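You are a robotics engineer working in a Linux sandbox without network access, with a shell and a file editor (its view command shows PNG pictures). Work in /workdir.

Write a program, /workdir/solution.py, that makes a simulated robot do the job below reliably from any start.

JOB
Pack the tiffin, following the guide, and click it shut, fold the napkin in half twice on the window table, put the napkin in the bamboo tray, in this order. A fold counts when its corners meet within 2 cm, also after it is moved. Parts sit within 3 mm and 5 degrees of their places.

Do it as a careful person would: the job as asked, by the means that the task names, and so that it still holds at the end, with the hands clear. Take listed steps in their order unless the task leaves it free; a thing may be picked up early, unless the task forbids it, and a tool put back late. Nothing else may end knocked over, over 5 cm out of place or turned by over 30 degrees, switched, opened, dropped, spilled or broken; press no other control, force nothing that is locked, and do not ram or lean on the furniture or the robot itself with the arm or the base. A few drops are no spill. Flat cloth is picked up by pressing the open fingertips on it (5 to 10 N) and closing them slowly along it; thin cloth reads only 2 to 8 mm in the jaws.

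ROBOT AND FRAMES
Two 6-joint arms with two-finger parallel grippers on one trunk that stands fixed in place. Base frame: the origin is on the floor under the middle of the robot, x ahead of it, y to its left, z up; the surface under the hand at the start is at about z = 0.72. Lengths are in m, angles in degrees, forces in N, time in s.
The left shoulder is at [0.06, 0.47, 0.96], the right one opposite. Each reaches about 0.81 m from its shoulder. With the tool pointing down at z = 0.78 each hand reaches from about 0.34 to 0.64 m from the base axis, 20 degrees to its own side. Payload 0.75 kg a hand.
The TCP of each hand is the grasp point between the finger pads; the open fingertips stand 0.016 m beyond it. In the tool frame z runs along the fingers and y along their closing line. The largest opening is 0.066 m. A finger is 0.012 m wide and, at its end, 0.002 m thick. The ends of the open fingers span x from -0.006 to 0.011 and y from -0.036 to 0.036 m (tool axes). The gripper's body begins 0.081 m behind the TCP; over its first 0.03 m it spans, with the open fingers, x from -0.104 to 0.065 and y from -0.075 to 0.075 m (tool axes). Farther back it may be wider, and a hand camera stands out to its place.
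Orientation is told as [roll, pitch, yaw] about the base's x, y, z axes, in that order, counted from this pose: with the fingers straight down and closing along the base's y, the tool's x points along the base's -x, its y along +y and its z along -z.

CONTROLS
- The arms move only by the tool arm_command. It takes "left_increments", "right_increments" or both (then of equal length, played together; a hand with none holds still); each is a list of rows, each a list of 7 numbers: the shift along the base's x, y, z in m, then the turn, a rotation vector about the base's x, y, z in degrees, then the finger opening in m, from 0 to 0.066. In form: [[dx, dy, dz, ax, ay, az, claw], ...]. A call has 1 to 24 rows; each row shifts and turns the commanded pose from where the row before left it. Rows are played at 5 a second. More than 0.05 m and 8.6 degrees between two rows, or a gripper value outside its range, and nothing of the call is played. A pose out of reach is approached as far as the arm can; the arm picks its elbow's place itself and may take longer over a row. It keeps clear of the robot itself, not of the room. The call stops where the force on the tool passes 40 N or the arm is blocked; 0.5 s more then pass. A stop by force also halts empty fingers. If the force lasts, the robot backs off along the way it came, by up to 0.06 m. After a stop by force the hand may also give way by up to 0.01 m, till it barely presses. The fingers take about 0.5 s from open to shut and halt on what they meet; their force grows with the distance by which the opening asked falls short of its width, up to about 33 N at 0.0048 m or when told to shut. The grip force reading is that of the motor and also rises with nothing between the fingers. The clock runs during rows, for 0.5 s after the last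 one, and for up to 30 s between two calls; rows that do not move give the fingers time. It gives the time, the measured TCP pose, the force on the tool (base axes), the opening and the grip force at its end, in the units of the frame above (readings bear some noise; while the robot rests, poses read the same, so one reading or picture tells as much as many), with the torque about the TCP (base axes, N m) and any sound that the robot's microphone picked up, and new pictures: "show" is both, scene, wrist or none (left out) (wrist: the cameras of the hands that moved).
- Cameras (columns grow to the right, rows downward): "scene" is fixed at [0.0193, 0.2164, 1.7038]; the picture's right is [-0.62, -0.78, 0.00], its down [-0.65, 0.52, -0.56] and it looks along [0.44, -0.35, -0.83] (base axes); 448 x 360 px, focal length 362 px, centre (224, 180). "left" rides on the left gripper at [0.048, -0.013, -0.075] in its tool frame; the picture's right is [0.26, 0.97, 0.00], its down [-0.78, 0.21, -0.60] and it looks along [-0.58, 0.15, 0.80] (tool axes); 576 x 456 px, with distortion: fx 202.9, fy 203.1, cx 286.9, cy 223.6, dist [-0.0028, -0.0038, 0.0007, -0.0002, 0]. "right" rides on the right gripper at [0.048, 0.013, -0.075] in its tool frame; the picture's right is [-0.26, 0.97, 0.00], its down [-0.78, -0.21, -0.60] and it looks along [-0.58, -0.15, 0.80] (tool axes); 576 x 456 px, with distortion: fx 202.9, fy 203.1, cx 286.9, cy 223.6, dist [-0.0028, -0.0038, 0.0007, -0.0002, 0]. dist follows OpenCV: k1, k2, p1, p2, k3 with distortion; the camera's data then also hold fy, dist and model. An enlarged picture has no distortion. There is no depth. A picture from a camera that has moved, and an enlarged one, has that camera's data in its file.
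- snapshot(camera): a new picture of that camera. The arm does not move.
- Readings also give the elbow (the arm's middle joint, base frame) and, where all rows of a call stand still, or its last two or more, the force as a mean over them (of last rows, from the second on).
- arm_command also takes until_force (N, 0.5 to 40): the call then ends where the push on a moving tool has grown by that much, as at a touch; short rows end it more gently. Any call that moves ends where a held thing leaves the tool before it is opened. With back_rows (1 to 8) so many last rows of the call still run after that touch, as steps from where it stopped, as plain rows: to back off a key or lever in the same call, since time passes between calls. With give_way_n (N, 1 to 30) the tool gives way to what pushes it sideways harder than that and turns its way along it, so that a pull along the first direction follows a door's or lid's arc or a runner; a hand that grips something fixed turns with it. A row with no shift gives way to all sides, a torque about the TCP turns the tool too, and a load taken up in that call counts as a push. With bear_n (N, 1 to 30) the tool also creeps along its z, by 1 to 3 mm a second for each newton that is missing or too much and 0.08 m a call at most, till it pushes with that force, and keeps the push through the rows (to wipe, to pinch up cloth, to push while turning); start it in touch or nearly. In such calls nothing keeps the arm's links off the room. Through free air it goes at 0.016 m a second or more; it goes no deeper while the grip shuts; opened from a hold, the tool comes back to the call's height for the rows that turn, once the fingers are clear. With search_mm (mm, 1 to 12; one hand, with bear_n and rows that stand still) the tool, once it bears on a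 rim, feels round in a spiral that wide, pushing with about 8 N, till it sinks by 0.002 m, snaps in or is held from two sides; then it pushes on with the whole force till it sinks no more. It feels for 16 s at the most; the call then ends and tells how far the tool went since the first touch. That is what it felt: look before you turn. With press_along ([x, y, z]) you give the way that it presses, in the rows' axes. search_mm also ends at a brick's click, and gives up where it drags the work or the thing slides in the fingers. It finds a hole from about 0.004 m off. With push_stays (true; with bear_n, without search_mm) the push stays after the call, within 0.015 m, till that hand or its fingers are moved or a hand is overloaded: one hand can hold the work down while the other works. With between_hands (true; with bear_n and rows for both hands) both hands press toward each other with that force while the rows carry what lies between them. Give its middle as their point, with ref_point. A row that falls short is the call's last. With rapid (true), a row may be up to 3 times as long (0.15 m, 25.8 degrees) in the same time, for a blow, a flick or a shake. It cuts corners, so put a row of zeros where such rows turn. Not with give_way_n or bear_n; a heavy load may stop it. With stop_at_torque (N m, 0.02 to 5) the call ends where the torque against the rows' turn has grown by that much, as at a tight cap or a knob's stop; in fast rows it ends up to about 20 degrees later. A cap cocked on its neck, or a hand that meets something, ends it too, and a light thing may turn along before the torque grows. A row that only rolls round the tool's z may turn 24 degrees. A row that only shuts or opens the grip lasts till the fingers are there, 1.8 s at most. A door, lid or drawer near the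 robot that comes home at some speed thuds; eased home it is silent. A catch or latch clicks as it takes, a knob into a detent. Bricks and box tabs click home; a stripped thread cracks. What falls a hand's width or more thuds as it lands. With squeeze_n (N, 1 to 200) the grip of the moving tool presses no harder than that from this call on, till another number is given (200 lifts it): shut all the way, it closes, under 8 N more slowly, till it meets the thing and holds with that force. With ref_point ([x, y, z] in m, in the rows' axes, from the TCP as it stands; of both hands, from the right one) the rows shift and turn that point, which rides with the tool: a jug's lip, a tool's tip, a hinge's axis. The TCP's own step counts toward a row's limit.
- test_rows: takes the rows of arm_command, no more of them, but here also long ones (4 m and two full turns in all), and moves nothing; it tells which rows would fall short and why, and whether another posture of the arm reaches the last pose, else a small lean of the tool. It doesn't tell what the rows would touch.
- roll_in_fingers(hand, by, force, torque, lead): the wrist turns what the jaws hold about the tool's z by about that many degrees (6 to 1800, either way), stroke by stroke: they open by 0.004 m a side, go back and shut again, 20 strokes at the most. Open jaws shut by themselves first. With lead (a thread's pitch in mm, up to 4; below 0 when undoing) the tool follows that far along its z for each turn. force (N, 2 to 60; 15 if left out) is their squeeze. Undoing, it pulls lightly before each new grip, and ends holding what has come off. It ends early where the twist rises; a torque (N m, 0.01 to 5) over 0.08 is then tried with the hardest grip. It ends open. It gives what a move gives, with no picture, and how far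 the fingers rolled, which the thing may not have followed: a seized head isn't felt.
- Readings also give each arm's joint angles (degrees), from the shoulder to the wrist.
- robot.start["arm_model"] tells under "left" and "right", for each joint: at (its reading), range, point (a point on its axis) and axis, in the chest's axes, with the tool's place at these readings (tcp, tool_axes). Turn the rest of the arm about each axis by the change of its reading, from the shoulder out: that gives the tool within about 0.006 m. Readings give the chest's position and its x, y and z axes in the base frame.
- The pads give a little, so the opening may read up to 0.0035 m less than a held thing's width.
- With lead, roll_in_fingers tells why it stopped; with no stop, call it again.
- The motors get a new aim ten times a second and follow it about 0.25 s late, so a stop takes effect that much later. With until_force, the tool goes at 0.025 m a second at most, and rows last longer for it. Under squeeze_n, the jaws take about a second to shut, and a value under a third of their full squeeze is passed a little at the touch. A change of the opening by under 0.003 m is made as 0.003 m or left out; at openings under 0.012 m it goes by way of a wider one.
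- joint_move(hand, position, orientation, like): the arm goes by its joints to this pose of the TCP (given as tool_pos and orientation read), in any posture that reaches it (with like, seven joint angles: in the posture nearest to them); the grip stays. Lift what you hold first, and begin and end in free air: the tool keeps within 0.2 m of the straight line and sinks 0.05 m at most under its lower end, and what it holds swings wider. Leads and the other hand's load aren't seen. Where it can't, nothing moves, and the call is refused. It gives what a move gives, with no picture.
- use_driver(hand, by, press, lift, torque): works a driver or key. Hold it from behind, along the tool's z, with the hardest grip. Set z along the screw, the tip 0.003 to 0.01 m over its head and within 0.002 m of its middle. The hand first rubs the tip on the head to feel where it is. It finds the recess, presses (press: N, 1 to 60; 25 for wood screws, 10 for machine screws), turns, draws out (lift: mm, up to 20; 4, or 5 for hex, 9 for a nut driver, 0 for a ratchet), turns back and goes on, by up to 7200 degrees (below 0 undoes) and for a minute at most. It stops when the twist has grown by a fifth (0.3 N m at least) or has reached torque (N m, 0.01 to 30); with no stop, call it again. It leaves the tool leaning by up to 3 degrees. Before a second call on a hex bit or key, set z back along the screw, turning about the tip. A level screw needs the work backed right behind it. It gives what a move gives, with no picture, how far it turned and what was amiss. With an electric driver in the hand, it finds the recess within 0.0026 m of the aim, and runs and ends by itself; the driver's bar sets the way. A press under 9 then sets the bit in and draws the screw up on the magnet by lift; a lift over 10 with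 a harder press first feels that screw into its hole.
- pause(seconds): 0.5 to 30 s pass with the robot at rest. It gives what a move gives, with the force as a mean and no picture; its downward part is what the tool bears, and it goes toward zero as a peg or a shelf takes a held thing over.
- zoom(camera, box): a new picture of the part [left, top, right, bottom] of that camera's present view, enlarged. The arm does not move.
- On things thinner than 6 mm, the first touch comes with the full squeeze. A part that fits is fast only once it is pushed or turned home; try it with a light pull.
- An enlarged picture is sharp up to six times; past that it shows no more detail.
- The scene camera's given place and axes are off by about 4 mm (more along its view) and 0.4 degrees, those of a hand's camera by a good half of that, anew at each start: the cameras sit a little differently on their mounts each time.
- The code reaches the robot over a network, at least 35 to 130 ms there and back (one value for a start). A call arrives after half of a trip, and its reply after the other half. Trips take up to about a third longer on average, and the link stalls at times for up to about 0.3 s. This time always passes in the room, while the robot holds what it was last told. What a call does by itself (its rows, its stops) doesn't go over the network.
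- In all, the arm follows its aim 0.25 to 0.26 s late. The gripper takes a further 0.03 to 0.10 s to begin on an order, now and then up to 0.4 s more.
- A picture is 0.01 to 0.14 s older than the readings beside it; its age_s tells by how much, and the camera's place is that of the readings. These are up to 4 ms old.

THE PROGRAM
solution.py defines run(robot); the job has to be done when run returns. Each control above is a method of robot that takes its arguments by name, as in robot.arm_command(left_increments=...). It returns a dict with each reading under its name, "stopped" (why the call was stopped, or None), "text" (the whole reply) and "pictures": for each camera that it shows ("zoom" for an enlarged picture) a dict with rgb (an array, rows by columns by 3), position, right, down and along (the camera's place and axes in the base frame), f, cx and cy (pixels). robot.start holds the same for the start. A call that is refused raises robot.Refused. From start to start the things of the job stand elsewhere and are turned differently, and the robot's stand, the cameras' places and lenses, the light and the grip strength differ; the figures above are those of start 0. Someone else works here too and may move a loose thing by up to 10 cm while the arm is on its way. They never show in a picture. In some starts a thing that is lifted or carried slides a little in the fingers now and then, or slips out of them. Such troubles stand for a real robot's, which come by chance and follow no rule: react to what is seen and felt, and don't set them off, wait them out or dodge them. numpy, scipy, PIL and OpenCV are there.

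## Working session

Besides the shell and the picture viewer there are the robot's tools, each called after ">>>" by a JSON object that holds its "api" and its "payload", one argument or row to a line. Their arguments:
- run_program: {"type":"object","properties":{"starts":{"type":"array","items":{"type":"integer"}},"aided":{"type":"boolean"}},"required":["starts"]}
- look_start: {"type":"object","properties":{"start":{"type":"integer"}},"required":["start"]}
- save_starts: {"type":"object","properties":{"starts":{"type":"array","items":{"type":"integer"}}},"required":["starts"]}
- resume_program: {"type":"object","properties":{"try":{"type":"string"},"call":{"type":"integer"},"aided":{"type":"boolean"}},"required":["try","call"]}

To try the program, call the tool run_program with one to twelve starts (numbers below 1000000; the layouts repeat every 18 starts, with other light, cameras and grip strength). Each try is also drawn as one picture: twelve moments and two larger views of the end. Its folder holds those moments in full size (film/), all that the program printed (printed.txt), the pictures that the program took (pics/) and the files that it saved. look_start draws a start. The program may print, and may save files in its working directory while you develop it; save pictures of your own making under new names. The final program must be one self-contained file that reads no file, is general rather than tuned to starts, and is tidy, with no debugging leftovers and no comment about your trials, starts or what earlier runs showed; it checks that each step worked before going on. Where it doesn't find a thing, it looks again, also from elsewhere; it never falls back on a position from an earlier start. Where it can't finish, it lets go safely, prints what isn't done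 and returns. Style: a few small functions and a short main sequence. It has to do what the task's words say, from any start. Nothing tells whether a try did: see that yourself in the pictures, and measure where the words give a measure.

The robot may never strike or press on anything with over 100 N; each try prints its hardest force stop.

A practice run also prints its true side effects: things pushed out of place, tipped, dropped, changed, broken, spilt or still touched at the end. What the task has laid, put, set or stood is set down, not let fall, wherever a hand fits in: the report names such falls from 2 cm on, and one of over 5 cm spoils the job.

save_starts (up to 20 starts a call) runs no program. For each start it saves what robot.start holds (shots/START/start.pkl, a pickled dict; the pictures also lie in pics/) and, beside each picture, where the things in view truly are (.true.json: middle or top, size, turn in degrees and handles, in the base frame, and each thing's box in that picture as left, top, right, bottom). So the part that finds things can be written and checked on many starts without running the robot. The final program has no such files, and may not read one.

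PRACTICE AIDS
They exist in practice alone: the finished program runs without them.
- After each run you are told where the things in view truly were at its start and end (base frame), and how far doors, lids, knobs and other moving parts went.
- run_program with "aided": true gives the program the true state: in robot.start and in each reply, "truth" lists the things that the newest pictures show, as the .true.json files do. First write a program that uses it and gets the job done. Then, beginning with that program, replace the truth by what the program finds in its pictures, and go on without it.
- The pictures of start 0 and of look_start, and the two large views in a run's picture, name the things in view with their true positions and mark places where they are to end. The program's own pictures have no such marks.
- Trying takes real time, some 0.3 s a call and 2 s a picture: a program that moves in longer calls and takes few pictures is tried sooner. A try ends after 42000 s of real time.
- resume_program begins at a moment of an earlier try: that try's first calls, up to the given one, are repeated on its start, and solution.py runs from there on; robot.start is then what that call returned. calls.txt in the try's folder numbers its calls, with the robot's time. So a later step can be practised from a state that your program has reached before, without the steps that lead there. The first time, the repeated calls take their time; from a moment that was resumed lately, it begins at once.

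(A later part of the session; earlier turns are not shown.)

>>> {"api": "resume_program", "payload": {
  "try": "108_start28",
  "call": 69,
  "aided": true
}}

```text
start 28: the program ran to its end; ended at 242 s after 87 calls; force stops 0; side effects: tf napkin is still touched; picture: runs/111_start28/film.png
truly, at the start (base frame, m): yellow rice tin middle [0.535, -0.452, 0.752], turned -88.0 degrees; roti roll middle [0.299, -0.459, 0.739], turned 2.0 degrees; roti roll middle [0.359, -0.457, 0.739], turned 2.0 degrees; roti roll middle [0.406, -0.439, 0.739], turned 9.0 degrees; laddoo sweet middle [0.5, -0.243, 0.747], turned -88.0 degrees; laddoo sweet middle [0.512, -0.302, 0.747], turned 120.0 degrees; laddoo sweet middle [0.584, -0.214, 0.747], turned -130.0 degrees; laddoo sweet middle [0.574, -0.297, 0.747], turned 79.0 degrees; red tiffin tin middle [0.343, -0.595, 0.752], turned -88.0 degrees; green tiffin tin middle [0.432, -0.718, 0.755], turned -88.0 degrees; tiffin lid middle [0.529, -0.603, 0.744], turned -88.0 degrees; napkin middle [0.437, 0.136, 0.72], its own corners [[0.295, 0.264, 0.721], [0.307, 0.004, 0.721], [0.57, 0.013, 0.721], [0.558, 0.272, 0.722]], 100% lying open; tray top [0.367, -0.284, 0.733], turned -88.0 degrees; blue board middle [0.44, -0.48, 0.724], turned -88.0 degrees; bamboo tray middle [0.367, -0.284, 0.739], turned -88.0 degrees
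truly, at the end (base frame, m): yellow rice tin middle [0.535, -0.452, 0.752], turned -88.0 degrees; roti roll middle [0.299, -0.459, 0.739], turned 2.0 degrees; roti roll middle [0.359, -0.457, 0.739], turned 2.0 degrees; roti roll middle [0.406, -0.439, 0.739], turned 9.0 degrees; laddoo sweet middle [0.5, -0.243, 0.747], turned -88.0 degrees; laddoo sweet middle [0.512, -0.302, 0.747], turned 120.0 degrees; laddoo sweet middle [0.584, -0.214, 0.747], turned -130.0 degrees; laddoo sweet middle [0.574, -0.297, 0.747], turned 79.0 degrees; red tiffin tin middle [0.343, -0.595, 0.752], turned -88.0 degrees; green tiffin tin middle [0.432, -0.718, 0.755], turned -88.0 degrees; tiffin lid middle [0.529, -0.603, 0.744], turned -88.0 degrees; napkin middle [0.41, 0.094, 0.774], its own corners [[0.402, 0.193, 0.86], [0.497, 0.049, 0.721], [0.501, 0.047, 0.722], [0.404, 0.194, 0.857]], 27% lying open; tray top [0.367, -0.284, 0.733], turned -88.0 degrees; bamboo tray middle [0.367, -0.284, 0.739], turned -88.0 degrees
{'HI': 0.12} edge [450,295,720] 0.0 [np.float32(0.03700124), np.float32(0.0024029734)]
start c0 [437,150,722] [2,-1,1] c1 [521,-96,721] [3,0,1] L [381,279,902] w 65.5 61.6 
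slid c0 [413,314,721] [1,-2,1] c1 [426,55,721] [3,-1,1] L [414,311,796] w 65.5 61.6 
over [19,17]
before c0 [413,314,721] [1,-2,1] c1 [426,55,721] [3,-1,1] L [400,337,718] w 25.5 61.6 
in c0 [413,314,721] [1,-2,1] c1 [426,55,721] [3,-1,1] L [398,306,718] w 25.5 61.6 
shut c0 [414,308,734] [1,0,0] c1 [427,58,721] [2,-2,1] L [401,300,726] w 1.9 61.6 
held [[-13,-2,-11],[-14,-2,-11]]
up c0 [419,284,745] [1,-1,-1] c1 [426,59,721] [3,-2,1] L [405,285,728] w 1.8 61.6 
pressR c0 [420,283,745] [1,-1,-1] c1 [427,60,721] [3,-2,1] L [405,285,728] w 1.8 39.6 
lag [-12,9,1] [3,-1,2] [2. 9. 8.] lag [-2,-1,1] [-1,-2,4] [-5. -2.  8.] lag [5,-7,2] [-1,-1,6] [-10. -10.   7.] lag [1,-2,3] [2,-2,8] [-11. -10.   7.] lag [3,-1,3] [1,-2,8] [-1.  1.  8.] 
back c0 [404,177,751] [2,0,-2] c1 [523,-22,721] [4,-2,1] L [394,176,733] w 1.8 39.6 
axis -59.840068601873405
overE c0 [404,177,747] [2,0,-2] c1 [523,-22,721] [4,-2,1] L [394,175,730] w 1.8 33.6 
pressE c0 [403,178,747] [3,0,-2] c1 [521,-22,721] [4,-2,1] L [394,175,730] w 1.8 33.8 
shutE c0 [403,178,747] [2,0,-2] c1 [509,-20,721] [4,-2,1] L [394,175,730] w 1.8 1.8 
  !! t=241.5 ['stopped in row 15 (right hand): the arm was blocked (hand on the other arm); the commanded pose is now the mea']
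TROUBLE stopped in row 15 (right hand): the arm was blocked (hand on the other arm); the commanded pose is now the measured one
```

View /workdir/runs/111_start28/film.png

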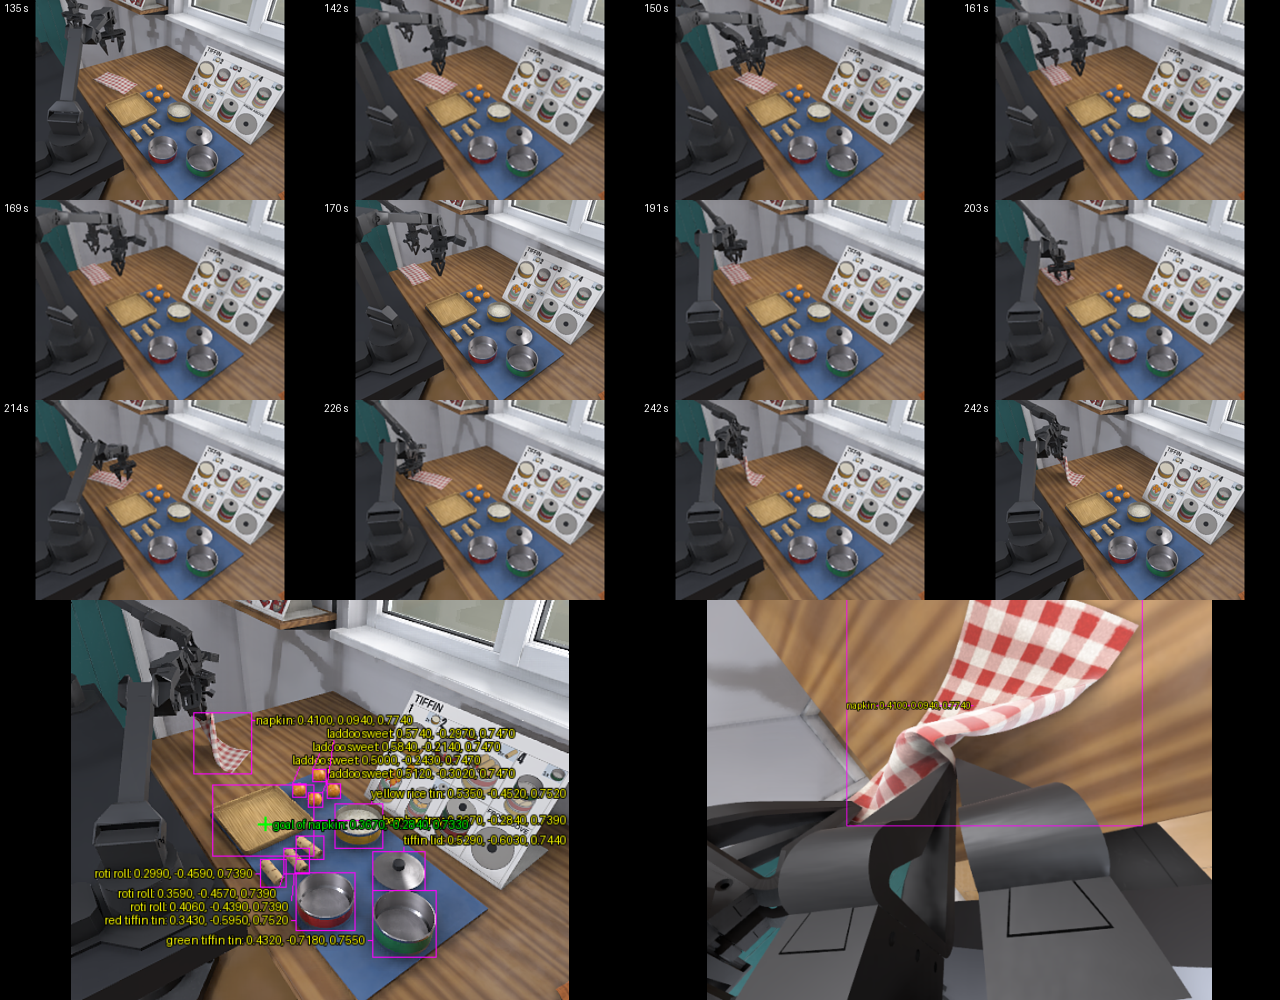

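```bash
cd /workdir && ls runs/111_start28/film runs/111_start28/pics | tail -30; tail -12 runs/111_start28/calls.txt
```

```text
116_scene.json
116_scene.png
117_zoom.json
117_zoom.png
122_left.json
122_left.png
124_zoom.json
124_zoom.png
128_left.json
128_left.png
131_left.json
131_left.png
132_zoom.json
132_zoom.png
134_left.json
134_left.png
145_left.json
145_left.png
162_right.json
162_right.png
163_zoom.json
163_zoom.png
166_right.json
166_right.png
174_right.json
174_right.png
182_right.json
182_right.png
183_left.json
183_left.png
145 229.5 s arm_command
146 229.7 s snapshot
147 232.2 s arm_command
148 233.0 s arm_command
149 233.8 s arm_command
150 234.7 s arm_command
151 235.5 s arm_command
152 236.3 s arm_command
153 237.2 s arm_command
154 237.3 s snapshot
155 237.4 s snapshot
156 241.5 s arm_command
```

```bash
cd /workdir; python3 - <<'EOF'
s=open('dry.py').read()
s=s.replace("class Robot:","""from scipy.spatial import cKDTree
def bx(x,y,z): return np.stack(np.meshgrid(*[np.linspace(a,b,int(abs(b-a)/.008)+2) for a,b in (x,y,z)]),-1).reshape(-1,3)
HAND=np.vstack([bx((.03,.065),(-.035,.035),(-.06,-.11)),bx((-.03,.03),(-.075,.075),(-.07,-.11)),bx((-.035,.035),(-.035,.035),(-.11,-.22)),bx((-.104,0),(-.03,.03),(-.081,-.11)),bx((-.16,0),(-.03,.03),(-.12,-.16)),bx((-.02,.025),(-.03,.03),(-.03,-.07))])
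class Robot:""")
s=s.replace("""        for k,a in s.A.items():
            rows=o.get(k+'_increments',[]); assert len(rows)<=24; n=max(n,len(rows))
            for row in rows:
""","""        n=max(len(o.get(k+'_increments',[])) for k in s.A); assert n<=24; worst=[1,1,1]
        for i in range(n):
          pts=[a.forward(a.q)[0]+HAND@a.forward(a.q)[1].T for a in s.A.values()]; P=np.vstack(pts)
          worst=np.minimum(worst,[cKDTree(pts[0]).query(pts[1][::3],distance_upper_bound=.05)[0].min(),np.r_[1,P[P[:,2]<.9,0]].min()-.18,np.r_[1,P[P[:,1]<.28,2]].min()-.72])
          for k,a in s.A.items():
            for row in o.get(k+'_increments',[])[i:i+1]:
""")
s=s.replace("        s.t+=n*.2+.6;","        if (worst<[.02,.008,.008]).any(): print('  [near! call %d hands %.0f trunk %.0f table %.0f]'%(s.calls,*np.minimum(worst*1e3,99)))\n        s.t+=n*.2+.6;")
open('dry.py','w').write(s)
s=open('t52.py').read()
s=s.replace("leaning(.25,a+np.pi/2)@turn(RYAW*y*UP)@R0) for k,z,y in steps]","leaning(e,a+np.pi/2)@turn(RYAW*y*UP)@R0) for k,z,y,e in steps]").replace("hand_pose(a+np.pi/2,-LB*k,a),a) for k,z,y in steps]","hand_pose(a+np.pi/2,LA,a-np.pi/2),a) for k,z,y,e in steps]")
s=s.replace("go(((0,.04,.1),(0,.09,.4),(0,HI,.6)),t)","go(((0,.04,0,.3),(0,.09,.1,.45),(0,HI,.2,.6)),t)").replace("go(((.35,.095,1),(.7,.055,1)),t)","go(((.15,.11,.4,.7),(.35,.095,.65,.75),(.7,.055,1,.65)),t)").replace("go(((.95,.025,1),(1,.012,1)),t)","go(((.95,.025,1,.5),(1,.012,1,.45)),t)").replace("go(((1,.01,1),)","go(((1,.01,1,.45),)").replace("LB=28,.018,1.0,9,2.2,","LA=28,.018,1.0,9,-2.8,").replace(".124,.135,.1",".124,.12,.15")
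s=s.replace("fake[0]=np.array([C3,C3-.26*u3,C3-.26*u3,C3])\n            see","fake[0]=np.array([C3,C3-.26*u3,C3-.26*u3,C3])\n            see").replace("see('top','ls',.15); t=","see('top','ls',.15); fake[0]=DRY and fake[0]+.08*u3; t=")
open('t52.py','w').write(s)
EOF
echo "[{'RES':1}]" > var.txt; echo 0 > k.txt; cat t_common.py t_naph.py t52.py > t.py; ./build.sh t.py; DRY=1 python3 dry.py 28 data/s108_28.pkl | tail -24; python3 cm.py 111_start28
```

```text
{'RES': 1} res l [396,174,728] q[ 37  33 110  15  26  63] l14 r [450,-40,830] q[ 47  54  45   3  78 -40] l2
axis -59.99876375827738
overE l [396,174,728] q[ 37  33 110  15  26  63] l14 r [275,116,780] q[ 64  51  65  26  43 -47] l27
  [near! call 8 hands 14 trunk 54 table 45]
  [near! call 9 hands 9 trunk 53 table 43]
  [near! call 10 hands 9 trunk 53 table 41]
pressE l [396,174,728] q[ 37  33 110  15  26  63] l14 r [299,124,728] q[ 62  61  56  27  43 -49] l27
  [near! call 11 hands 7 trunk 53 table 41]
  [near! call 12 hands 7 trunk 61 table 45]
shutE l [396,174,728] q[ 37  33 110  15  26  63] l14 r [309,132,743] q[ 62  62  50  25  46 -48] l27
  [near! call 13 hands 3 trunk 9 table 45]
top l [396,174,840] q[36 28 90 11 67 68] l8 r [309,132,843] q[ 74  51  53 -26  52  22] l34
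near l [448,85,775] q[40 53 58 11 74 74] l8 r [355,35,778] q[ 67  41  95 -71  22 196] l43
down l [469,48,730] q[41 64 44 12 72 74] l9 r [374,-6,732] q[ 60  45  89 -25  26 146] l25
Ropen l [469,48,730] q[41 64 44 12 72 74] l9 r [354,-29,796] q[ 61  32  98 -23  28 144] l26
open l [469,48,730] q[41 64 44 12 72 74] l9 r [354,-29,796] q[ 61  32  98 -23  28 144] l26
end l [482,26,800] q[41 58 44 13 72 74] l13 r [354,-29,796] q[ 61  32  98 -23  28 144] l26
end2 l [330,300,950] q[ 30  -5 114   2  73  65] l0 r [330,-299,952] q[ 31  -5 114   3  70  62] l0
dry ok 48.39999999999999 24
111_start28 74l 75l 92lstart 93lslid 99lbefore 104lin 107lshut 110lup 120lpressR 135rback 139roverE 146rpressE 154rshutE 155lshutE
```

```bash
cd /workdir; ls; wc -l src/*.py t52.py t_naph.py t_common.py; cat t52.py
```

```text
T0.pkl
__pycache__
a.py
an1.py
an2.py
an3.py
an4.py
an5.py
an6.py
an7.py
an8.py
an9.py
build.sh
cm.py
data
dbg.py
det.py
dev.py
dry.py
fit0.pkl
fit0.py
head0.py
k.txt
kin.py
lib.py
lv.py
mont.py
off.py
old
pics
plot.py
runs
sheet.py
shots
sk.py
solution.py
src
st.txt
start0
sv.py
t.py
t1.py
t10.py
t11.py
t12.py
t13.py
t14.py
t15.py
t16.py
t17.py
t18.py
t19.py
t2.py
t20.py
t21.py
t22.py
t23.py
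t24.py
t25.py
t26.py
t27.py
t28.py
t29.py
t3.py
t30.py
t31.py
t32.py
t33.py
t34.py
t35.py
t36.py
t37.py
t38.py
t39.py
t4.py
t40.py
t41.py
t42.py
t43.py
t44.py
t45.py
t46.py
t47.py
t48.py
t49.py
t5.py
t51.py
t52.py
t6.py
t7.py
t8.py
t9.py
t_c.py
t_collect.py
t_common.py
t_nap.py
t_naph.py
t_tif.py
tdry.py
v
var.txt
   81 src/10_head.py
  193 src/20_arm.py
  141 src/30_view.py
  116 src/40_calib.py
  206 src/50_things.py
   65 src/55_survey.py
  365 src/60_tiffin.py
  317 src/70_napkin.py
   21 src/90_main.py
   83 t52.py
   59 t_naph.py
   72 t_common.py
 1719 total
CASES={28:(.417,.010),19:(.418,.007),23:(.417,.011),18:(.415,.011)}
VAR=eval(open('/workdir/var.txt').read())
S,OVER,EL,STOP,RYAW,RINS,AXIS,W0,OUT,RT,RBACK,LL,RES,STUB,SPAN2,HI,LA=28,.018,1.0,9,-2.8,.012,-60,.034,.005,-.35,0,0,0,.012,.124,.12,.15
def table_edge(arm):
    plan,scores=Plan((0.45,0.32),(0.12,0.08),0.001),[]
    slants=np.radians(np.arange(-4,4.1,0.5)); arm.opening=OPEN
    for y,z in ((0.2,0.93),(0.28,0.9)):
        arm.move(*arm.reaching(np.array([0.38,y,z]),hand_pose(0))); view=look(arm)
        layers,seen=plan.lay(view,view.layers,TABLE_Z)
        step=np.minimum(np.linalg.norm(np.gradient(layers,axis=1),axis=2),0.1)*cv2.erode(seen,disc(2))
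        i,j=np.indices(step.shape)
        scores.append([map_coordinates(step,[i,j+s*(i-120)],order=1).mean(0) for s in slants])
    score=np.min(scores,0); k,j=np.unravel_index(score.argmax(),score.shape)
    return at(plan.xy[120,j],TABLE_Z),slants[k],score.max(),np.median(score)
def run(robot):
    k=int(open('/workdir/k.txt').read()); DRY or open('/workdir/k.txt','w').write(str(k+1)); V=VAR[int(os.environ.get('K',k))%len(VAR)]; print(V,end=' '); globals().update(V)
    d=Dev(robot,'/workdir/data/s108_%d.pkl'%S); L,R=d.L,d.R; napkin_hooks(d); d.stage=2; hook(d); globals().update(DEBUG=lambda *a:None)
    m=lambda x:str((np.array(x)*1e3).round().astype(int).tolist()).replace(' ',''); ims=[]; near=d.board[0]-.22
    if DRY: R.move(*R.reaching(P(.38,0,.94),hand_pose(1.5))); L.move(P(.33,.3,.96),hand_pose(.5))
    fake=[None]
    def cs(): return fake[0] if DRY else np.array([mine(d,c) for c in corners(d)])
    def see(tag,cams='l',half=.1):
        if DRY: return print(tag,*['%s %s q%s l%d'%(A.side[0],m(A.tip),np.degrees(A.q).round().astype(int),np.degrees(np.arccos(-A.rot[2,2]))) for A in (L,R)])
        for c in cams:
            im=d.scene(L.tip if half<.11 else at(cs().mean(0),.75),half)['pictures']['zoom']['rgb'] if c=='s' else d.look(R if c=='r' else L,tag).rgb[20:360,75:500]
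            if c=='x': continue
            im=cv2.resize(im[...,::-1].clip(0,255).astype(np.uint8),(280,224)); cv2.putText(im,tag+' '+c,(3,14),0,.5,(255,0,0),2); ims.append(im)
        ims and cv2.imwrite('m.png',np.vstack([np.hstack((ims+[ims[0]*0]*5)[5*i:5*i+5]) for i in range((len(ims)+4)//5)]))
        c=cs(); print(tag,'c0',m(c[0]),m(c[3]-c[0]),'c1',m(c[1]),m(c[2]-c[1]),'L',m(L.tip),'w %.1f %.1f'%(L.width*1e3,R.width*1e3),'MAX %d'%(1e3*max(np.linalg.norm(a-b) for a in c for b in c)) if tag[:3]=='end' else '')
    a=D(AXIS); u3,v3=-heading(a),heading(a+np.pi/2); C3=P(max(near+.02,.285),.135,TABLE_Z)+.13*v3
    try:
        if not RES:
            park(R); mid=P(*CASES[S],TABLE_Z); u,v=heading(D(110)),heading(D(20))
            E,slant,*q=table_edge(L)
            if DRY: E,slant=P(.45,float(os.environ.get('Y',.3)),TABLE_Z),0; near=float(os.environ.get('NEAR',.21))
            print('edge',m(E),np.degrees(slant),q)
            # slide
            u2,v2=heading(slant+D(93)),heading(slant+D(3)); C=E+(max(near+.15,.41)-E[0])*heading(slant)+OVER*heading(slant+np.pi/2)
            fake[0]=np.array([mid+.13*u+.065*v]*4); see('start','x'); c=cs()[[0,3]].mean(0)
            slide_napkin(L,tip_pose(c-.045*u-.055*v,hand_pose(D(110))),(C-.045*u2-.055*v2)-(c-.045*u-.055*v),slant+D(-17))
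            L.move(*tip_pose(C+.07*UP,hand_pose(slant))); fake[0]=np.array([C]*4); see('slid','ls',.15)
            # face pinch
            n=heading(slant+np.pi/2); c=cs()[[0,3]].mean(0); print('over',m((cs()[[0,3]]-E)@n))
            grip=at(c-.014*v2-n*(STUB-.002),TABLE_Z); rot=hand_pose(slant,EL,slant-np.pi/2); L.opening=.026
            L.move(*tip_pose(grip+.05*n+.06*UP,rot)); L.move(*tip_pose(grip+.035*n-.002*UP,rot),within=.002); see('before','ls',.06)
            L.move(*tip_pose(grip+.003*n-.001*UP,rot),step=.008,within=.0015); see('in','l')
            L.opening=.012; L.move(*tip_pose(grip+.001*UP,rot),step=.004); L.grip(0.0,2,squeeze_n=200); see('shut','ls',.06)
            held=(cs()[[0,3]]-L.tip)@L.rot; print('held',m(held))
            if STOP<1: return
            sweep({L:[tip_pose(grip+.005*UP-k*.022*n,hand_pose(slant,EL*(1-.7*k),slant-np.pi/2)) for k in (0,.5,1)]},.01); see('up','l')
            # drag back
            fake[0]=np.array([C,C-.26*u2,C-.26*u2,C]); t=cs()[[1,2]].mean(0); R.opening=.04
            pose=R.reaching(at(t+.03*u2-.075*v2,TABLE_Z),hand_pose(D(63))); R.move(*R.reaching(pose[0]+.12*UP,pose[1])); press_on({R:pose},dict(PRESS,bear_n=4)); see('pressR','x')
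            goalR=C3-.23*u3-.075*v3; goalL=C3-.018*u3-.014*v3; r0,l0,R0,L0=R.tip,L.tip,R.rot,L.rot
            R1,L1=hand_pose(D(63+87)+a,.1,D(63+87)+a),hand_pose(a+np.pi/2,.25,a)
            for k in (.25,.5,.75,1,1):
                rows={}
                for A,p0,p1,r_0,r_1 in ((R,r0,goalR,R0,R1),(L,l0,goalL,L0,L1)):
                    pos,r=tip_pose(p0+(p1-p0)*k,turn(turn_between(r_0,r_1)*k)@r_0); sh=pos-A.pos
                    rows[A]=[[*at(sh,0)/6,*np.degrees(turn_between(A.rot,r))/6,A.opening]]*6
                play(rows,**dict(PRESS,bear_n=4)); print('lag',m(R.tip-(r0+(goalR-r0)*k)),m(L.tip-(l0+(goalL-l0)*k)),R.force.round(),end=' ')
            print(); lift_off([R],.016); lift_off([L],.006); R.move(*R.reaching(R.tip+.07*UP,R.rot)); fake[0]=np.array([C3,C3-.26*u3,C3-.26*u3,C3]); see('back','rs',.17)
        else:
            L.opening=0
            if DRY: L.move(*tip_pose(C3-.022*u3-.014*v3+.008*UP,hand_pose(a+np.pi/2,.25,a))); R.move(*R.reaching(P(.45,-.04,.83),hand_pose(D(90)))); fake[0]=np.array([C3,C3-.26*u3,C3-.26*u3,C3])
            see('res','x')
        t=cs()[[1,2]].mean(0); u3=unit(at(L.tip+.014*v3-t,0)); v3=np.cross(u3,UP); a=bearing(-u3); print('axis',np.degrees(a))
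        Ee=at(t+(.26-RINS)*u3-.13*v3,TABLE_Z); R.opening=W0; L.move(*tip_pose(at(L.tip,.728),hand_pose(a+np.pi/2,.25,a+LL)),step=.01)
        pos,rot=R.reaching(Ee+(W0/2-OUT)*v3,hand_pose(a+np.pi+RT),a+np.pi+RT)
        R.move(*R.reaching(pos+rot@TIP+.06*UP-.03*v3,rot)); see('overE','r'); press_on({R:(pos,rot)}); see('pressE','r')
        play({R:[[*.002*v3,0,0,0,w] for w in np.arange(W0-.004,.0105,-.004)]+[[0]*7]*3},**PRESS); R.opening=0; lift_off([R],.01); see('shutE','rl')
        l0,r0,L0,R0=L.tip,R.tip,L.rot,hand_pose(a+np.pi+RT)
        def go(steps,goal):
            sweep({L:[L.reaching(at(l0+(goal+STUB*u3-.014*v3-l0)*k,TABLE_Z+z),hand_pose(a+np.pi/2,LA,a-np.pi/2),a) for k,z,y,e in steps],
                   R:[R.reaching(at(r0+(goal+(RINS+RBACK)*u3-SPAN2*v3-r0)*k,TABLE_Z+z),leaning(e,a+np.pi/2)@turn(RYAW*y*UP)@R0) for k,z,y,e in steps]},.015)
        go(((0,.04,0,.3),(0,.09,.1,.45),(0,HI,.2,.6)),t); see('top','ls',.15); fake[0]=DRY and fake[0]+.08*u3; t=cs()[[1,2]].mean(0); go(((.15,.11,.4,.7),(.35,.095,.65,.75),(.7,.055,1,.65)),t); see('near','lrs',.12); t=cs()[[1,2]].mean(0)
        go(((.95,.025,1,.5),(1,.012,1,.45)),t)
        for _ in range(2): go(((1,.01,1,.45),),cs()[[1,2]].mean(0))
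        see('down','lrs',.12); R.grip(.016,2); R.move(*R.reaching(R.tip-.012*u3+.01*UP,R.rot),step=.008); R.move(*R.reaching(R.tip-.03*v3+.05*UP,R.rot)); see('Ropen','r')
        L.grip(.012,2); see('open','l')
        sweep({L:[L.reaching(L.tip-w*u3+z*UP,L.rot) for w,z in ((.018,0),(.025,.03),(.025,.07))]},.01); see('end','l'); park(L); park(R); see('end2','s',.12)
    except Trouble as e: print('TROUBLE',e)
    finally: d.save()
```

```bash
cd /workdir; cat src/70_napkin.py; cat src/90_main.py
```

```text
# ---------------------------------------------------------------- the napkin

NAPKIN, CHECKS = 0.26, 0.028                   # its side, and the period of its pattern
PRESS = dict(bear_n=9, press_along=[0, 0, -1])
FIRST_END, FIRST_WAY = np.array([0.372, -0.005, TABLE_Z]), np.radians(-160)      # where each crease is laid, and from which way
SECOND_END, SECOND_WAY = np.array([0.395, 0.105, TABLE_Z]), np.radians(121)
START_OF_WAY = np.array([0.38, 0.0, TABLE_Z])
BRUSH = ((-0.185, 0.145, 1), (-0.18, 0.13, 1), (-0.1, 0.105, 1), (-0.06, 0.085, 1), (-0.02, 0.055, 0.8), (0, 0.014, 0.6))  # way, height, lean
TURN_YAW = -np.pi
KEEL = (0.046, 0.03, 0.018)
RIN, SPAN, NECK, LEAN1, LEAN2 = 0.05, 0.056, 0.02, 0.25, 0.2
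Box = namedtuple("Box", "middle sides angle axes")


class Cloth:
    """Where some views show the napkin, on a plan round a point."""

    def __init__(self, views, centre, half=0.16, z=TABLE_Z + 0.002):
        self.plan = Plan(centre[:2], half, 0.001)
        votes = sum(self.vote(view, z) for view in views)
        mask = cv2.morphologyEx(np.uint8(votes > 0), cv2.MORPH_OPEN, disc(2))
        _, patches, sizes, _ = cv2.connectedComponentsWithStats(cv2.morphologyEx(mask, cv2.MORPH_CLOSE, disc(4)))
        self.mask = (patches > 0) & (sizes[patches, cv2.CC_STAT_AREA] > 1000)
        self.points = self.plan.xy[self.mask]
        rim = self.mask & (cv2.dilate(np.uint8((votes < 0) & ~self.mask), disc(1)) > 0)
        slope = np.stack(np.gradient(cv2.GaussianBlur(np.float32(self.mask), (0, 0), 3)), -1)
        self.rim, self.outward = self.plan.xy[rim], -unit(slope[rim] + 1e-9)

    def vote(self, view, z):
        """Above 0 for cloth (red checks, and what is not as yellow as wood beside them), below 0 for none."""
        rgb, seen = self.plan.lay(view, view.rgb, z)
        red, green, blue = np.moveaxis(rgb, 2, 0)
        total = rgb.sum(2) + 20
        seen = (seen > 0.5) & (total > 0.3 * np.percentile(total, 95))
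        yellow = (green - blue) / total
        checks = cv2.erode(np.uint8(seen & ((red - 2 * green + blue) / total > 0.1)), disc(2))
        if checks.sum() < 50:
            return -1.0 * seen
        near = cv2.dilate(checks, disc(26)) > 0
        pale = np.median(yellow[seen & (cv2.morphologyEx(checks, cv2.MORPH_CLOSE, disc(14)) > 0)])
        wood = np.float32(seen & (yellow > pale + 0.025))
        around = cv2.blur(yellow * wood, (61, 61)) / (cv2.blur(wood, (61, 61)) + 1e-6)
        cloth = near & (yellow < pale + np.maximum(0.025, 0.5 * (around - pale)))
        return seen * np.where(cloth | (checks > 0), 1.0, -0.9)

    def recentre(self, box):
        """A box's middle, moved so that its sides lie on the edges in sight."""
        middle = box.middle
        for axis, half in zip(box.axes, box.sides / 2):
            facing, along = self.outward @ axis[:2], (self.rim - middle[:2]) @ axis[:2]
            shifts = [np.median(along[sign * facing > 0.9]) - sign * half for sign in (1, -1) if (sign * facing > 0.9).sum() > 25]
            middle = middle + axis * np.mean(shifts or [0])
        return middle

    def box(self, near):
        """The rectangle that fits it, with its first axis near a bearing."""
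        angle = near + wrap(np.angle(((self.outward @ [1, 1j]) ** 4).sum()) / 4 - near, np.pi / 2)
        axes = turn(angle * UP).T[:2]
        along = self.points @ axes[:, :2].T
        low, high = np.percentile(along, [5, 95], axis=0)
        return Box(at((low + high) / 2 @ axes, TABLE_Z), (high - low) / 0.9, angle, axes)


def stripes(view, point, across, span):
    """How far a point lies past the beginning of a red stripe, judged from the checks within a span of it."""
    a, b = np.meshgrid(np.arange(-span, span, 0.001), np.arange(-0.03, 0.03, 0.001))
    pixels = view.project(at(point, TABLE_Z + 0.001) + a[..., None] * across + b[..., None] * np.cross(UP, across))
    seen = sample(view.free, pixels) > 0.5
    rgb, phases = sample(view.rgb, pixels)[seen], 2 * np.pi / CHECKS * np.c_[a[seen], b[seen]]
    waves = np.linalg.lstsq(np.c_[np.sin(phases), np.cos(phases), np.ones(len(rgb))], rgb @ [1, -2, 1] / (rgb.sum(1) + 20), rcond=None)[0]
    return np.arctan2(waves[2], waves[0]) * CHECKS / (2 * np.pi)


def survey(arm, guess, near=0.0):
    """The napkin's box from two views of one hand; and the first view."""
    arm.opening = OPEN
    for _ in range(3):
        views, side = [], np.sign(arm.shoulder[1])
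        for yaw in (0.0, -side * np.pi / 2):
            spot = arm.shoulder + limited(at(guess - 0.03 * heading(yaw) - arm.shoulder, 0), 0.56)
            arm.move(*arm.reaching(at(spot, TABLE_Z + 0.22), hand_pose(yaw)))
            views.append(look(arm))
        box = Cloth(views, guess, 0.33).box(near)
        DEBUG("survey", box)
        if gap(box.middle, guess) < 0.08:
            break
        guess = box.middle
    return box, views[0]


def hover(poses, box, red=None):
    """Bring the hands over their poses, and correct these by the edges and the stripes seen from there."""
    for arm, (pos, rot) in poses.items():
        arm.move(*arm.reaching(pos + rot @ TIP + 0.18 * UP, rot))
    settle({arm: arm.reaching(pos + rot @ TIP + 0.09 * UP, rot) for arm, (pos, rot) in poses.items()}, 0.01)
    better = {}
    for arm, (pos, rot) in poses.items():
        view = look(arm)
        shift = Cloth([view], arm.tip, 0.19).recentre(box) - box.middle
        DEBUG("hover", {arm: shift})
        if np.linalg.norm(shift) > 0.025:
            raise Mishap("the napkin has moved")
        if red is not None:
            shift = shift - red * stripes(view, pos + shift + rot @ TIP, red, 0.042)
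        better[arm] = pos + shift, rot
    return better


def lift_off(arms, height):
    """Take the push off pressing hands and raise them straight up."""
    goals = {arm: arm.pos + height * UP for arm in arms}
    play({arm: [[*0.004 * unit(at(arm.pos - arm.shoulder, 0)) + 0.012 * UP, 0, 0, 0, arm.opening]] for arm in arms})
    for _ in range(16):
        if low := [arm for arm in arms if arm.pos[2] < goals[arm][2] - 0.0015]:
            play({arm: [[*at(0.5 * (goals[arm] - arm.pos), max(0.003, height / 2)), 0, 0, 0, arm.opening]] for arm in low})


def levelling(arm):
    """The row that turns a hand about its fingertips till both stand equally high."""
    line = arm.rot[:, 1]
    spin = np.cross(line, at(line, 0))
    return [*np.cross(arm.rot @ TIP, spin), *np.degrees(spin), arm.opening]


def press_on(poses, push=PRESS):
    """Set the open fingertips on the cloth at these poses, both pressing alike."""
    creep = {arm: 0.004 * unit(at(pos - arm.shoulder, 0)) for arm, (pos, _) in poses.items()}
    for height in (0.03, 0.014):
        settle({arm: (pos - creep[arm] + height * UP, rot) for arm, (pos, rot) in poses.items()}, height / 8)
    DEBUG("above", poses)
    play({arm: [[*-creep[arm] / 9, 0, 0, 0, arm.opening]] * 9 for arm in poses}, **push)
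    play({arm: [levelling(arm)] + [[0] * 6 + [arm.opening]] * 2 for arm in poses}, **push)


def press_astride(poses, red):
    """Press the fingertips on, evenly on both sides of a middle line where a red stripe begins."""
    for tolerance in (0.0025, 0.003, 0.004, CHECKS):
        press_on(poses)
        misses = {arm: stripes(look(arm), arm.tip, red, 0.042) for arm in poses}
        DEBUG("pressed", misses)
        poses = {arm: (pos - 0.7 * misses[arm] * red, rot) for arm, (pos, rot) in poses.items() if abs(misses[arm]) > tolerance}
        if not poses:
            return
        lift_off(poses, 0.016)


def stroke(openings):
    """Move each hand's pressed fingertips through its openings."""
    play({arm: [[0] * 6 + [width] for width in widths] for arm, widths in openings.items()}, **PRESS)
    for arm, widths in openings.items():
        arm.opening = widths[-1]


def pinch_layer(arms, thickness=0.004):
    """With the fingertips pressed on, pinch up a single layer."""
    stroke({arm: [*np.arange(arm.opening - 0.004, 0.0105, -0.004), 0, 0, 0] for arm in arms})
    for _ in range(3):
        if halted := [arm for arm in arms if arm.width > thickness]:
            DEBUG("shut", arms, [])
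            stroke({arm: (0.026, 0.026, 0, 0, 0) for arm in halted})
    DEBUG("shut", arms, [])
    if min(arm.width for arm in arms) < 0.0005:
        raise Mishap("the napkin is not in the fingers")


def off_hump(arm, red, taken):
    """How far the fingertips stand from the middle of a hump that takes up about so much cloth; and how much it does."""
    view, half = look(arm), 0.046 + taken / 2
    a, b = (wrap(stripes(view, arm.tip + side * 0.046 * red, red, 0.021) - side * half, CHECKS) for side in (-1, 1))
    return (a + b) / 2, taken + b - a


def pinch_doubled(poses, red):
    """Pinch both layers of the doubled napkin's middle line: raise a low hump, span that anew, and gather it into a tall loop."""
    press_astride(poses, red)
    DEBUG("see", "press")
    floor, astray = {arm: arm.pos[2] for arm in poses}, list(poses)
    stroke({arm: [0.062, 0.058, 0.054, 0.05, 0.05] for arm in poses})
    DEBUG("see", "g")
    for _ in range(4):
        lift_off(astray, 0.008)
        for arm in astray:
            arm.grip(SPAN)
        settle({arm: (at(arm.pos - off_hump(arm, red, 0.014)[0] * red, floor[arm] + 0.005), poses[arm][1]) for arm in astray}, 0.0015)
        play({arm: [[0] * 6 + [SPAN]] * 5 + [levelling(arm)] + [[0] * 6 + [SPAN]] * 2 for arm in astray}, **PRESS)
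        misses = {arm: off_hump(arm, red, 0.014) for arm in astray}
        DEBUG("span", misses)
        if not (astray := [arm for arm in astray if abs(misses[arm][0]) > 0.003]):
            break
    DEBUG("see", "pre")
    stroke({arm: np.arange(SPAN - 0.004, NECK - 0.001, -0.004) for arm in poses})
    DEBUG("see", "g")
    stroke({arm: [0, 0, 0] for arm in poses})
    DEBUG("see", "shut")
    DEBUG("shut", poses, [])
    DEBUG("span", {arm: off_hump(arm, red, 0.078) for arm in poses})


def carry(holds, ahead, places, step=0.02):
    """Take what the hands hold through places: each a point for its middle, a turn and a backward lean. Give the last poses.

    holds gives each hand's fingertips and orientation for the middle at the origin and no turn. The hands
    lean, also for their reach, about the held crease, which lies across the bearing `ahead`.
    """
    ways = {arm: [] for arm in holds}
    for point, spin, lean in places:
        for arm, (tip, rot) in holds.items():
            tip, toward = point + turn(spin * UP) @ tip, ahead + spin
            rot = leaning(-lean, toward) @ turn(spin * UP) @ rot
            ways[arm].append(arm.reaching(tip, rot, toward + np.pi * (heading(toward) @ (tip - arm.shoulder) < 0) if len(holds) > 1 else None))
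    sweep(ways, step)
    return {arm: way[-1] for arm, way in ways.items()}


def drape(poses, ahead, end, toward, lean, loop=0.0):
    """Lift pinched cloth till it hangs, turn its side `ahead` toward a bearing, brush it along and lay it flat up to `end`."""
    start, spin = at(np.mean([arm.tip for arm in poses], 0), TABLE_Z), wrap(toward - ahead)
    holds = {arm: (at(arm.tip - start + 0.002 * unit(at(arm.tip - start, 0)), 0), rot) for arm, (_, rot) in poses.items()}
    (begin, *_), *slope = [(end + way * (1 - 4 * loop) * heading(toward) + max(height - loop, 0.014) * UP, spin, lean * share) for way, height, share in BRUSH]
    settle(carry(holds, ahead, [(start + 0.03 * UP, 0, 0)]), 0.003)
    DEBUG("lifted", holds)
    carry(holds, ahead, [(at(start + (begin - start) * k, begin[2]), spin * k, lean * k) for k in (0, 0.25, 0.5, 0.75, 1, 1, 1)])
    DEBUG("hang", toward)
    settle(carry(holds, ahead, slope, 0.012), 0.004)
    DEBUG("down", toward)
    let_go(poses, toward)
    DEBUG("left", toward)


def let_go(arms, toward):
    """Open the fingers a little, and tip the ridge over forward on the way up."""
    for arm in arms:
        arm.opening = 0.02
    play({arm: [[0] * 6 + [w] for w in (0.012, 0.02)] for arm in arms})
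    sweep({arm: [arm.reaching(arm.tip + way * heading(toward) + rise * away(arm.rot), arm.rot) for way, rise in ((0.02, 0.02), (0.025, 0.08))]
           for arm in arms}, 0.01)


def slide_napkin(arm, pose, shift, spin=0.0):
    """Press the open fingertips on the napkin, and draw and turn it on the table."""
    arm.opening, (pos, rot), light = OPEN, pose, dict(PRESS, bear_n=4)
    arm.move(pos + 0.07 * UP, rot)
    press_on({arm: pose}, light if spin else PRESS)
    DEBUG("see", "on")
    for _ in range(4):
        rest, twist = at(pos + shift - arm.pos, 0), spin - turn_between(rot, arm.rot)[2]
        count = int(max(np.linalg.norm(rest) / 0.008, abs(twist) / 0.07))
        if count > 1:
            play({arm: [[*rest / count, 0, 0, np.degrees(twist) / count, OPEN]] * count}, **light)
    lift_off([arm], 0.016)
    arm.move(arm.pos + 0.06 * UP)


def line_ends(left, right, box):
    """The hands' poses at both ends of the middle line that runs across the table; None if these are out of easy reach."""
    poses = {}
    for arm, yaw in ((left, box.angle - np.pi / 2), (right, box.angle + np.pi / 2)):
        poses[arm] = pos, rot = arm.reaching(box.middle - heading(yaw) * (box.sides[1] / 2 - 0.03), hand_pose(yaw, 0.21, yaw), yaw)
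        if pos[0] < 0.29 or rot[2, 2] > -0.85 or any(arm.posture(pos + rise * UP, rot, 0.08) is None for rise in (0, 0.1)):
            return None
    return poses


def first_fold(left, right, box, red):
    """Pinch both ends of the middle line, let the halves hang together, and draw them toward the robot."""
    poses, left.opening, right.opening = line_ends(left, right, box), 0.04, 0.04
    press_astride(hover(poses, box, red * box.axes[0]), red * box.axes[0])
    pinch_layer(poses)
    drape(poses, box.angle + np.pi, FIRST_END, FIRST_WAY, LEAN1)


def second_fold(left, right, box, red):
    """Pinch the doubled napkin's middle line at its open edge and at its crease, and lay the hanging halves down together."""
    (inward, across), back = box.axes, box.angle + np.pi
    left.opening, right.opening, red = OPEN, OPEN, red * across
    poses = hover({right: tip_pose(box.middle + RIN * inward, hand_pose(box.angle, 0.3, back)),
                   left: tip_pose(box.middle - 0.045 * inward, hand_pose(back, 0.27, box.angle))}, box, red)
    pinch_doubled(poses, red)
    DEBUG("trials", poses, box)
    drape(poses, box.angle - np.pi / 2, SECOND_END, SECOND_WAY, LEAN2, 0.02)


def turn_napkin(arm, box):
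    """Turn the folded napkin on the table till its last crease faces the tray."""
    spin = wrap(np.pi - box.angle)
    slide_napkin(arm, arm.reaching(box.middle, hand_pose(box.angle + TURN_YAW)), START_OF_WAY - box.middle, spin)
    DEBUG("left", -np.pi / 2)


def put_napkin(arm, box, tray):
    """Pinch the folded napkin at its last crease and draw it over the rim into the tray."""
    arm.opening, ahead = KEEL[0], box.angle + np.pi / 2
    pose = arm.reaching(box.middle + (box.sides[1] / 2 - KEEL[2]) * box.axes[1], hand_pose(ahead), ahead + np.pi)
    press_on(hover({arm: pose}, box))
    DEBUG("see", "press")
    if KEEL[1]:
        stroke({arm: np.arange(arm.opening - 0.004, KEEL[1] - 0.001, -0.004)})
        lift_off([arm], 0.004)
        arm.grip(0.0, 2)
    else:
        pinch_layer([arm], 0.02)
    DEBUG("see", "keel")
    DEBUG("shut", [arm], [])
    inward = wrap(tray.yaw, np.pi / 2) - np.pi / 2
    entry = tray.pos - 0.125 * heading(inward)
    way = [(at(arm.tip + 0.01 * heading(ahead), TABLE_Z + 0.02), 0, 0)]
    way += [(at(tray.pos + along * heading(inward), z), wrap(inward - ahead), 0)
            for along, z in ((-0.115, 0.765), (-0.075, 0.767), (0.02, 0.758), (0.048, 0.742))]
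    settle(carry({arm: (np.zeros(3), pose[1])}, ahead + np.pi, way, 0.01), 0.003)
    DEBUG("down", inward)
    play({arm: [[0] * 6 + [width] for width in (*[0] * 4, *np.linspace(0.01, KEEL[0], 6))]}, **dict(PRESS, bear_n=5))
    arm.opening = KEEL[0]
    lift_off([arm], 0.016)
    arm.move(arm.pos + 0.1 * UP)
    DEBUG("left", inward)


# ---------------------------------------------------------------- the job

def run(robot):
    left, right = Arm(robot, "left"), Arm(robot, "right")
    undone = ["pack the tiffin", "fold the napkin twice", "put the napkin in the tray"]
    try:
        park(left)
        bench, views = take_stock(right)
        pack_tiffin(bench)
        undone.pop(0)
        calibrate_both(left, bench, views)
        box = fold_napkin(left, right, bench.board[0] - TABLE_EDGE)
        undone.pop(0)
        stow_napkin(left, bench, box)
        undone.pop(0)
    except (Trouble, robot.Refused) as trouble:
        print(f"Not done: {'; '.join(undone)} ({trouble})")
    for arm in (left, right):
        retire(arm)
```

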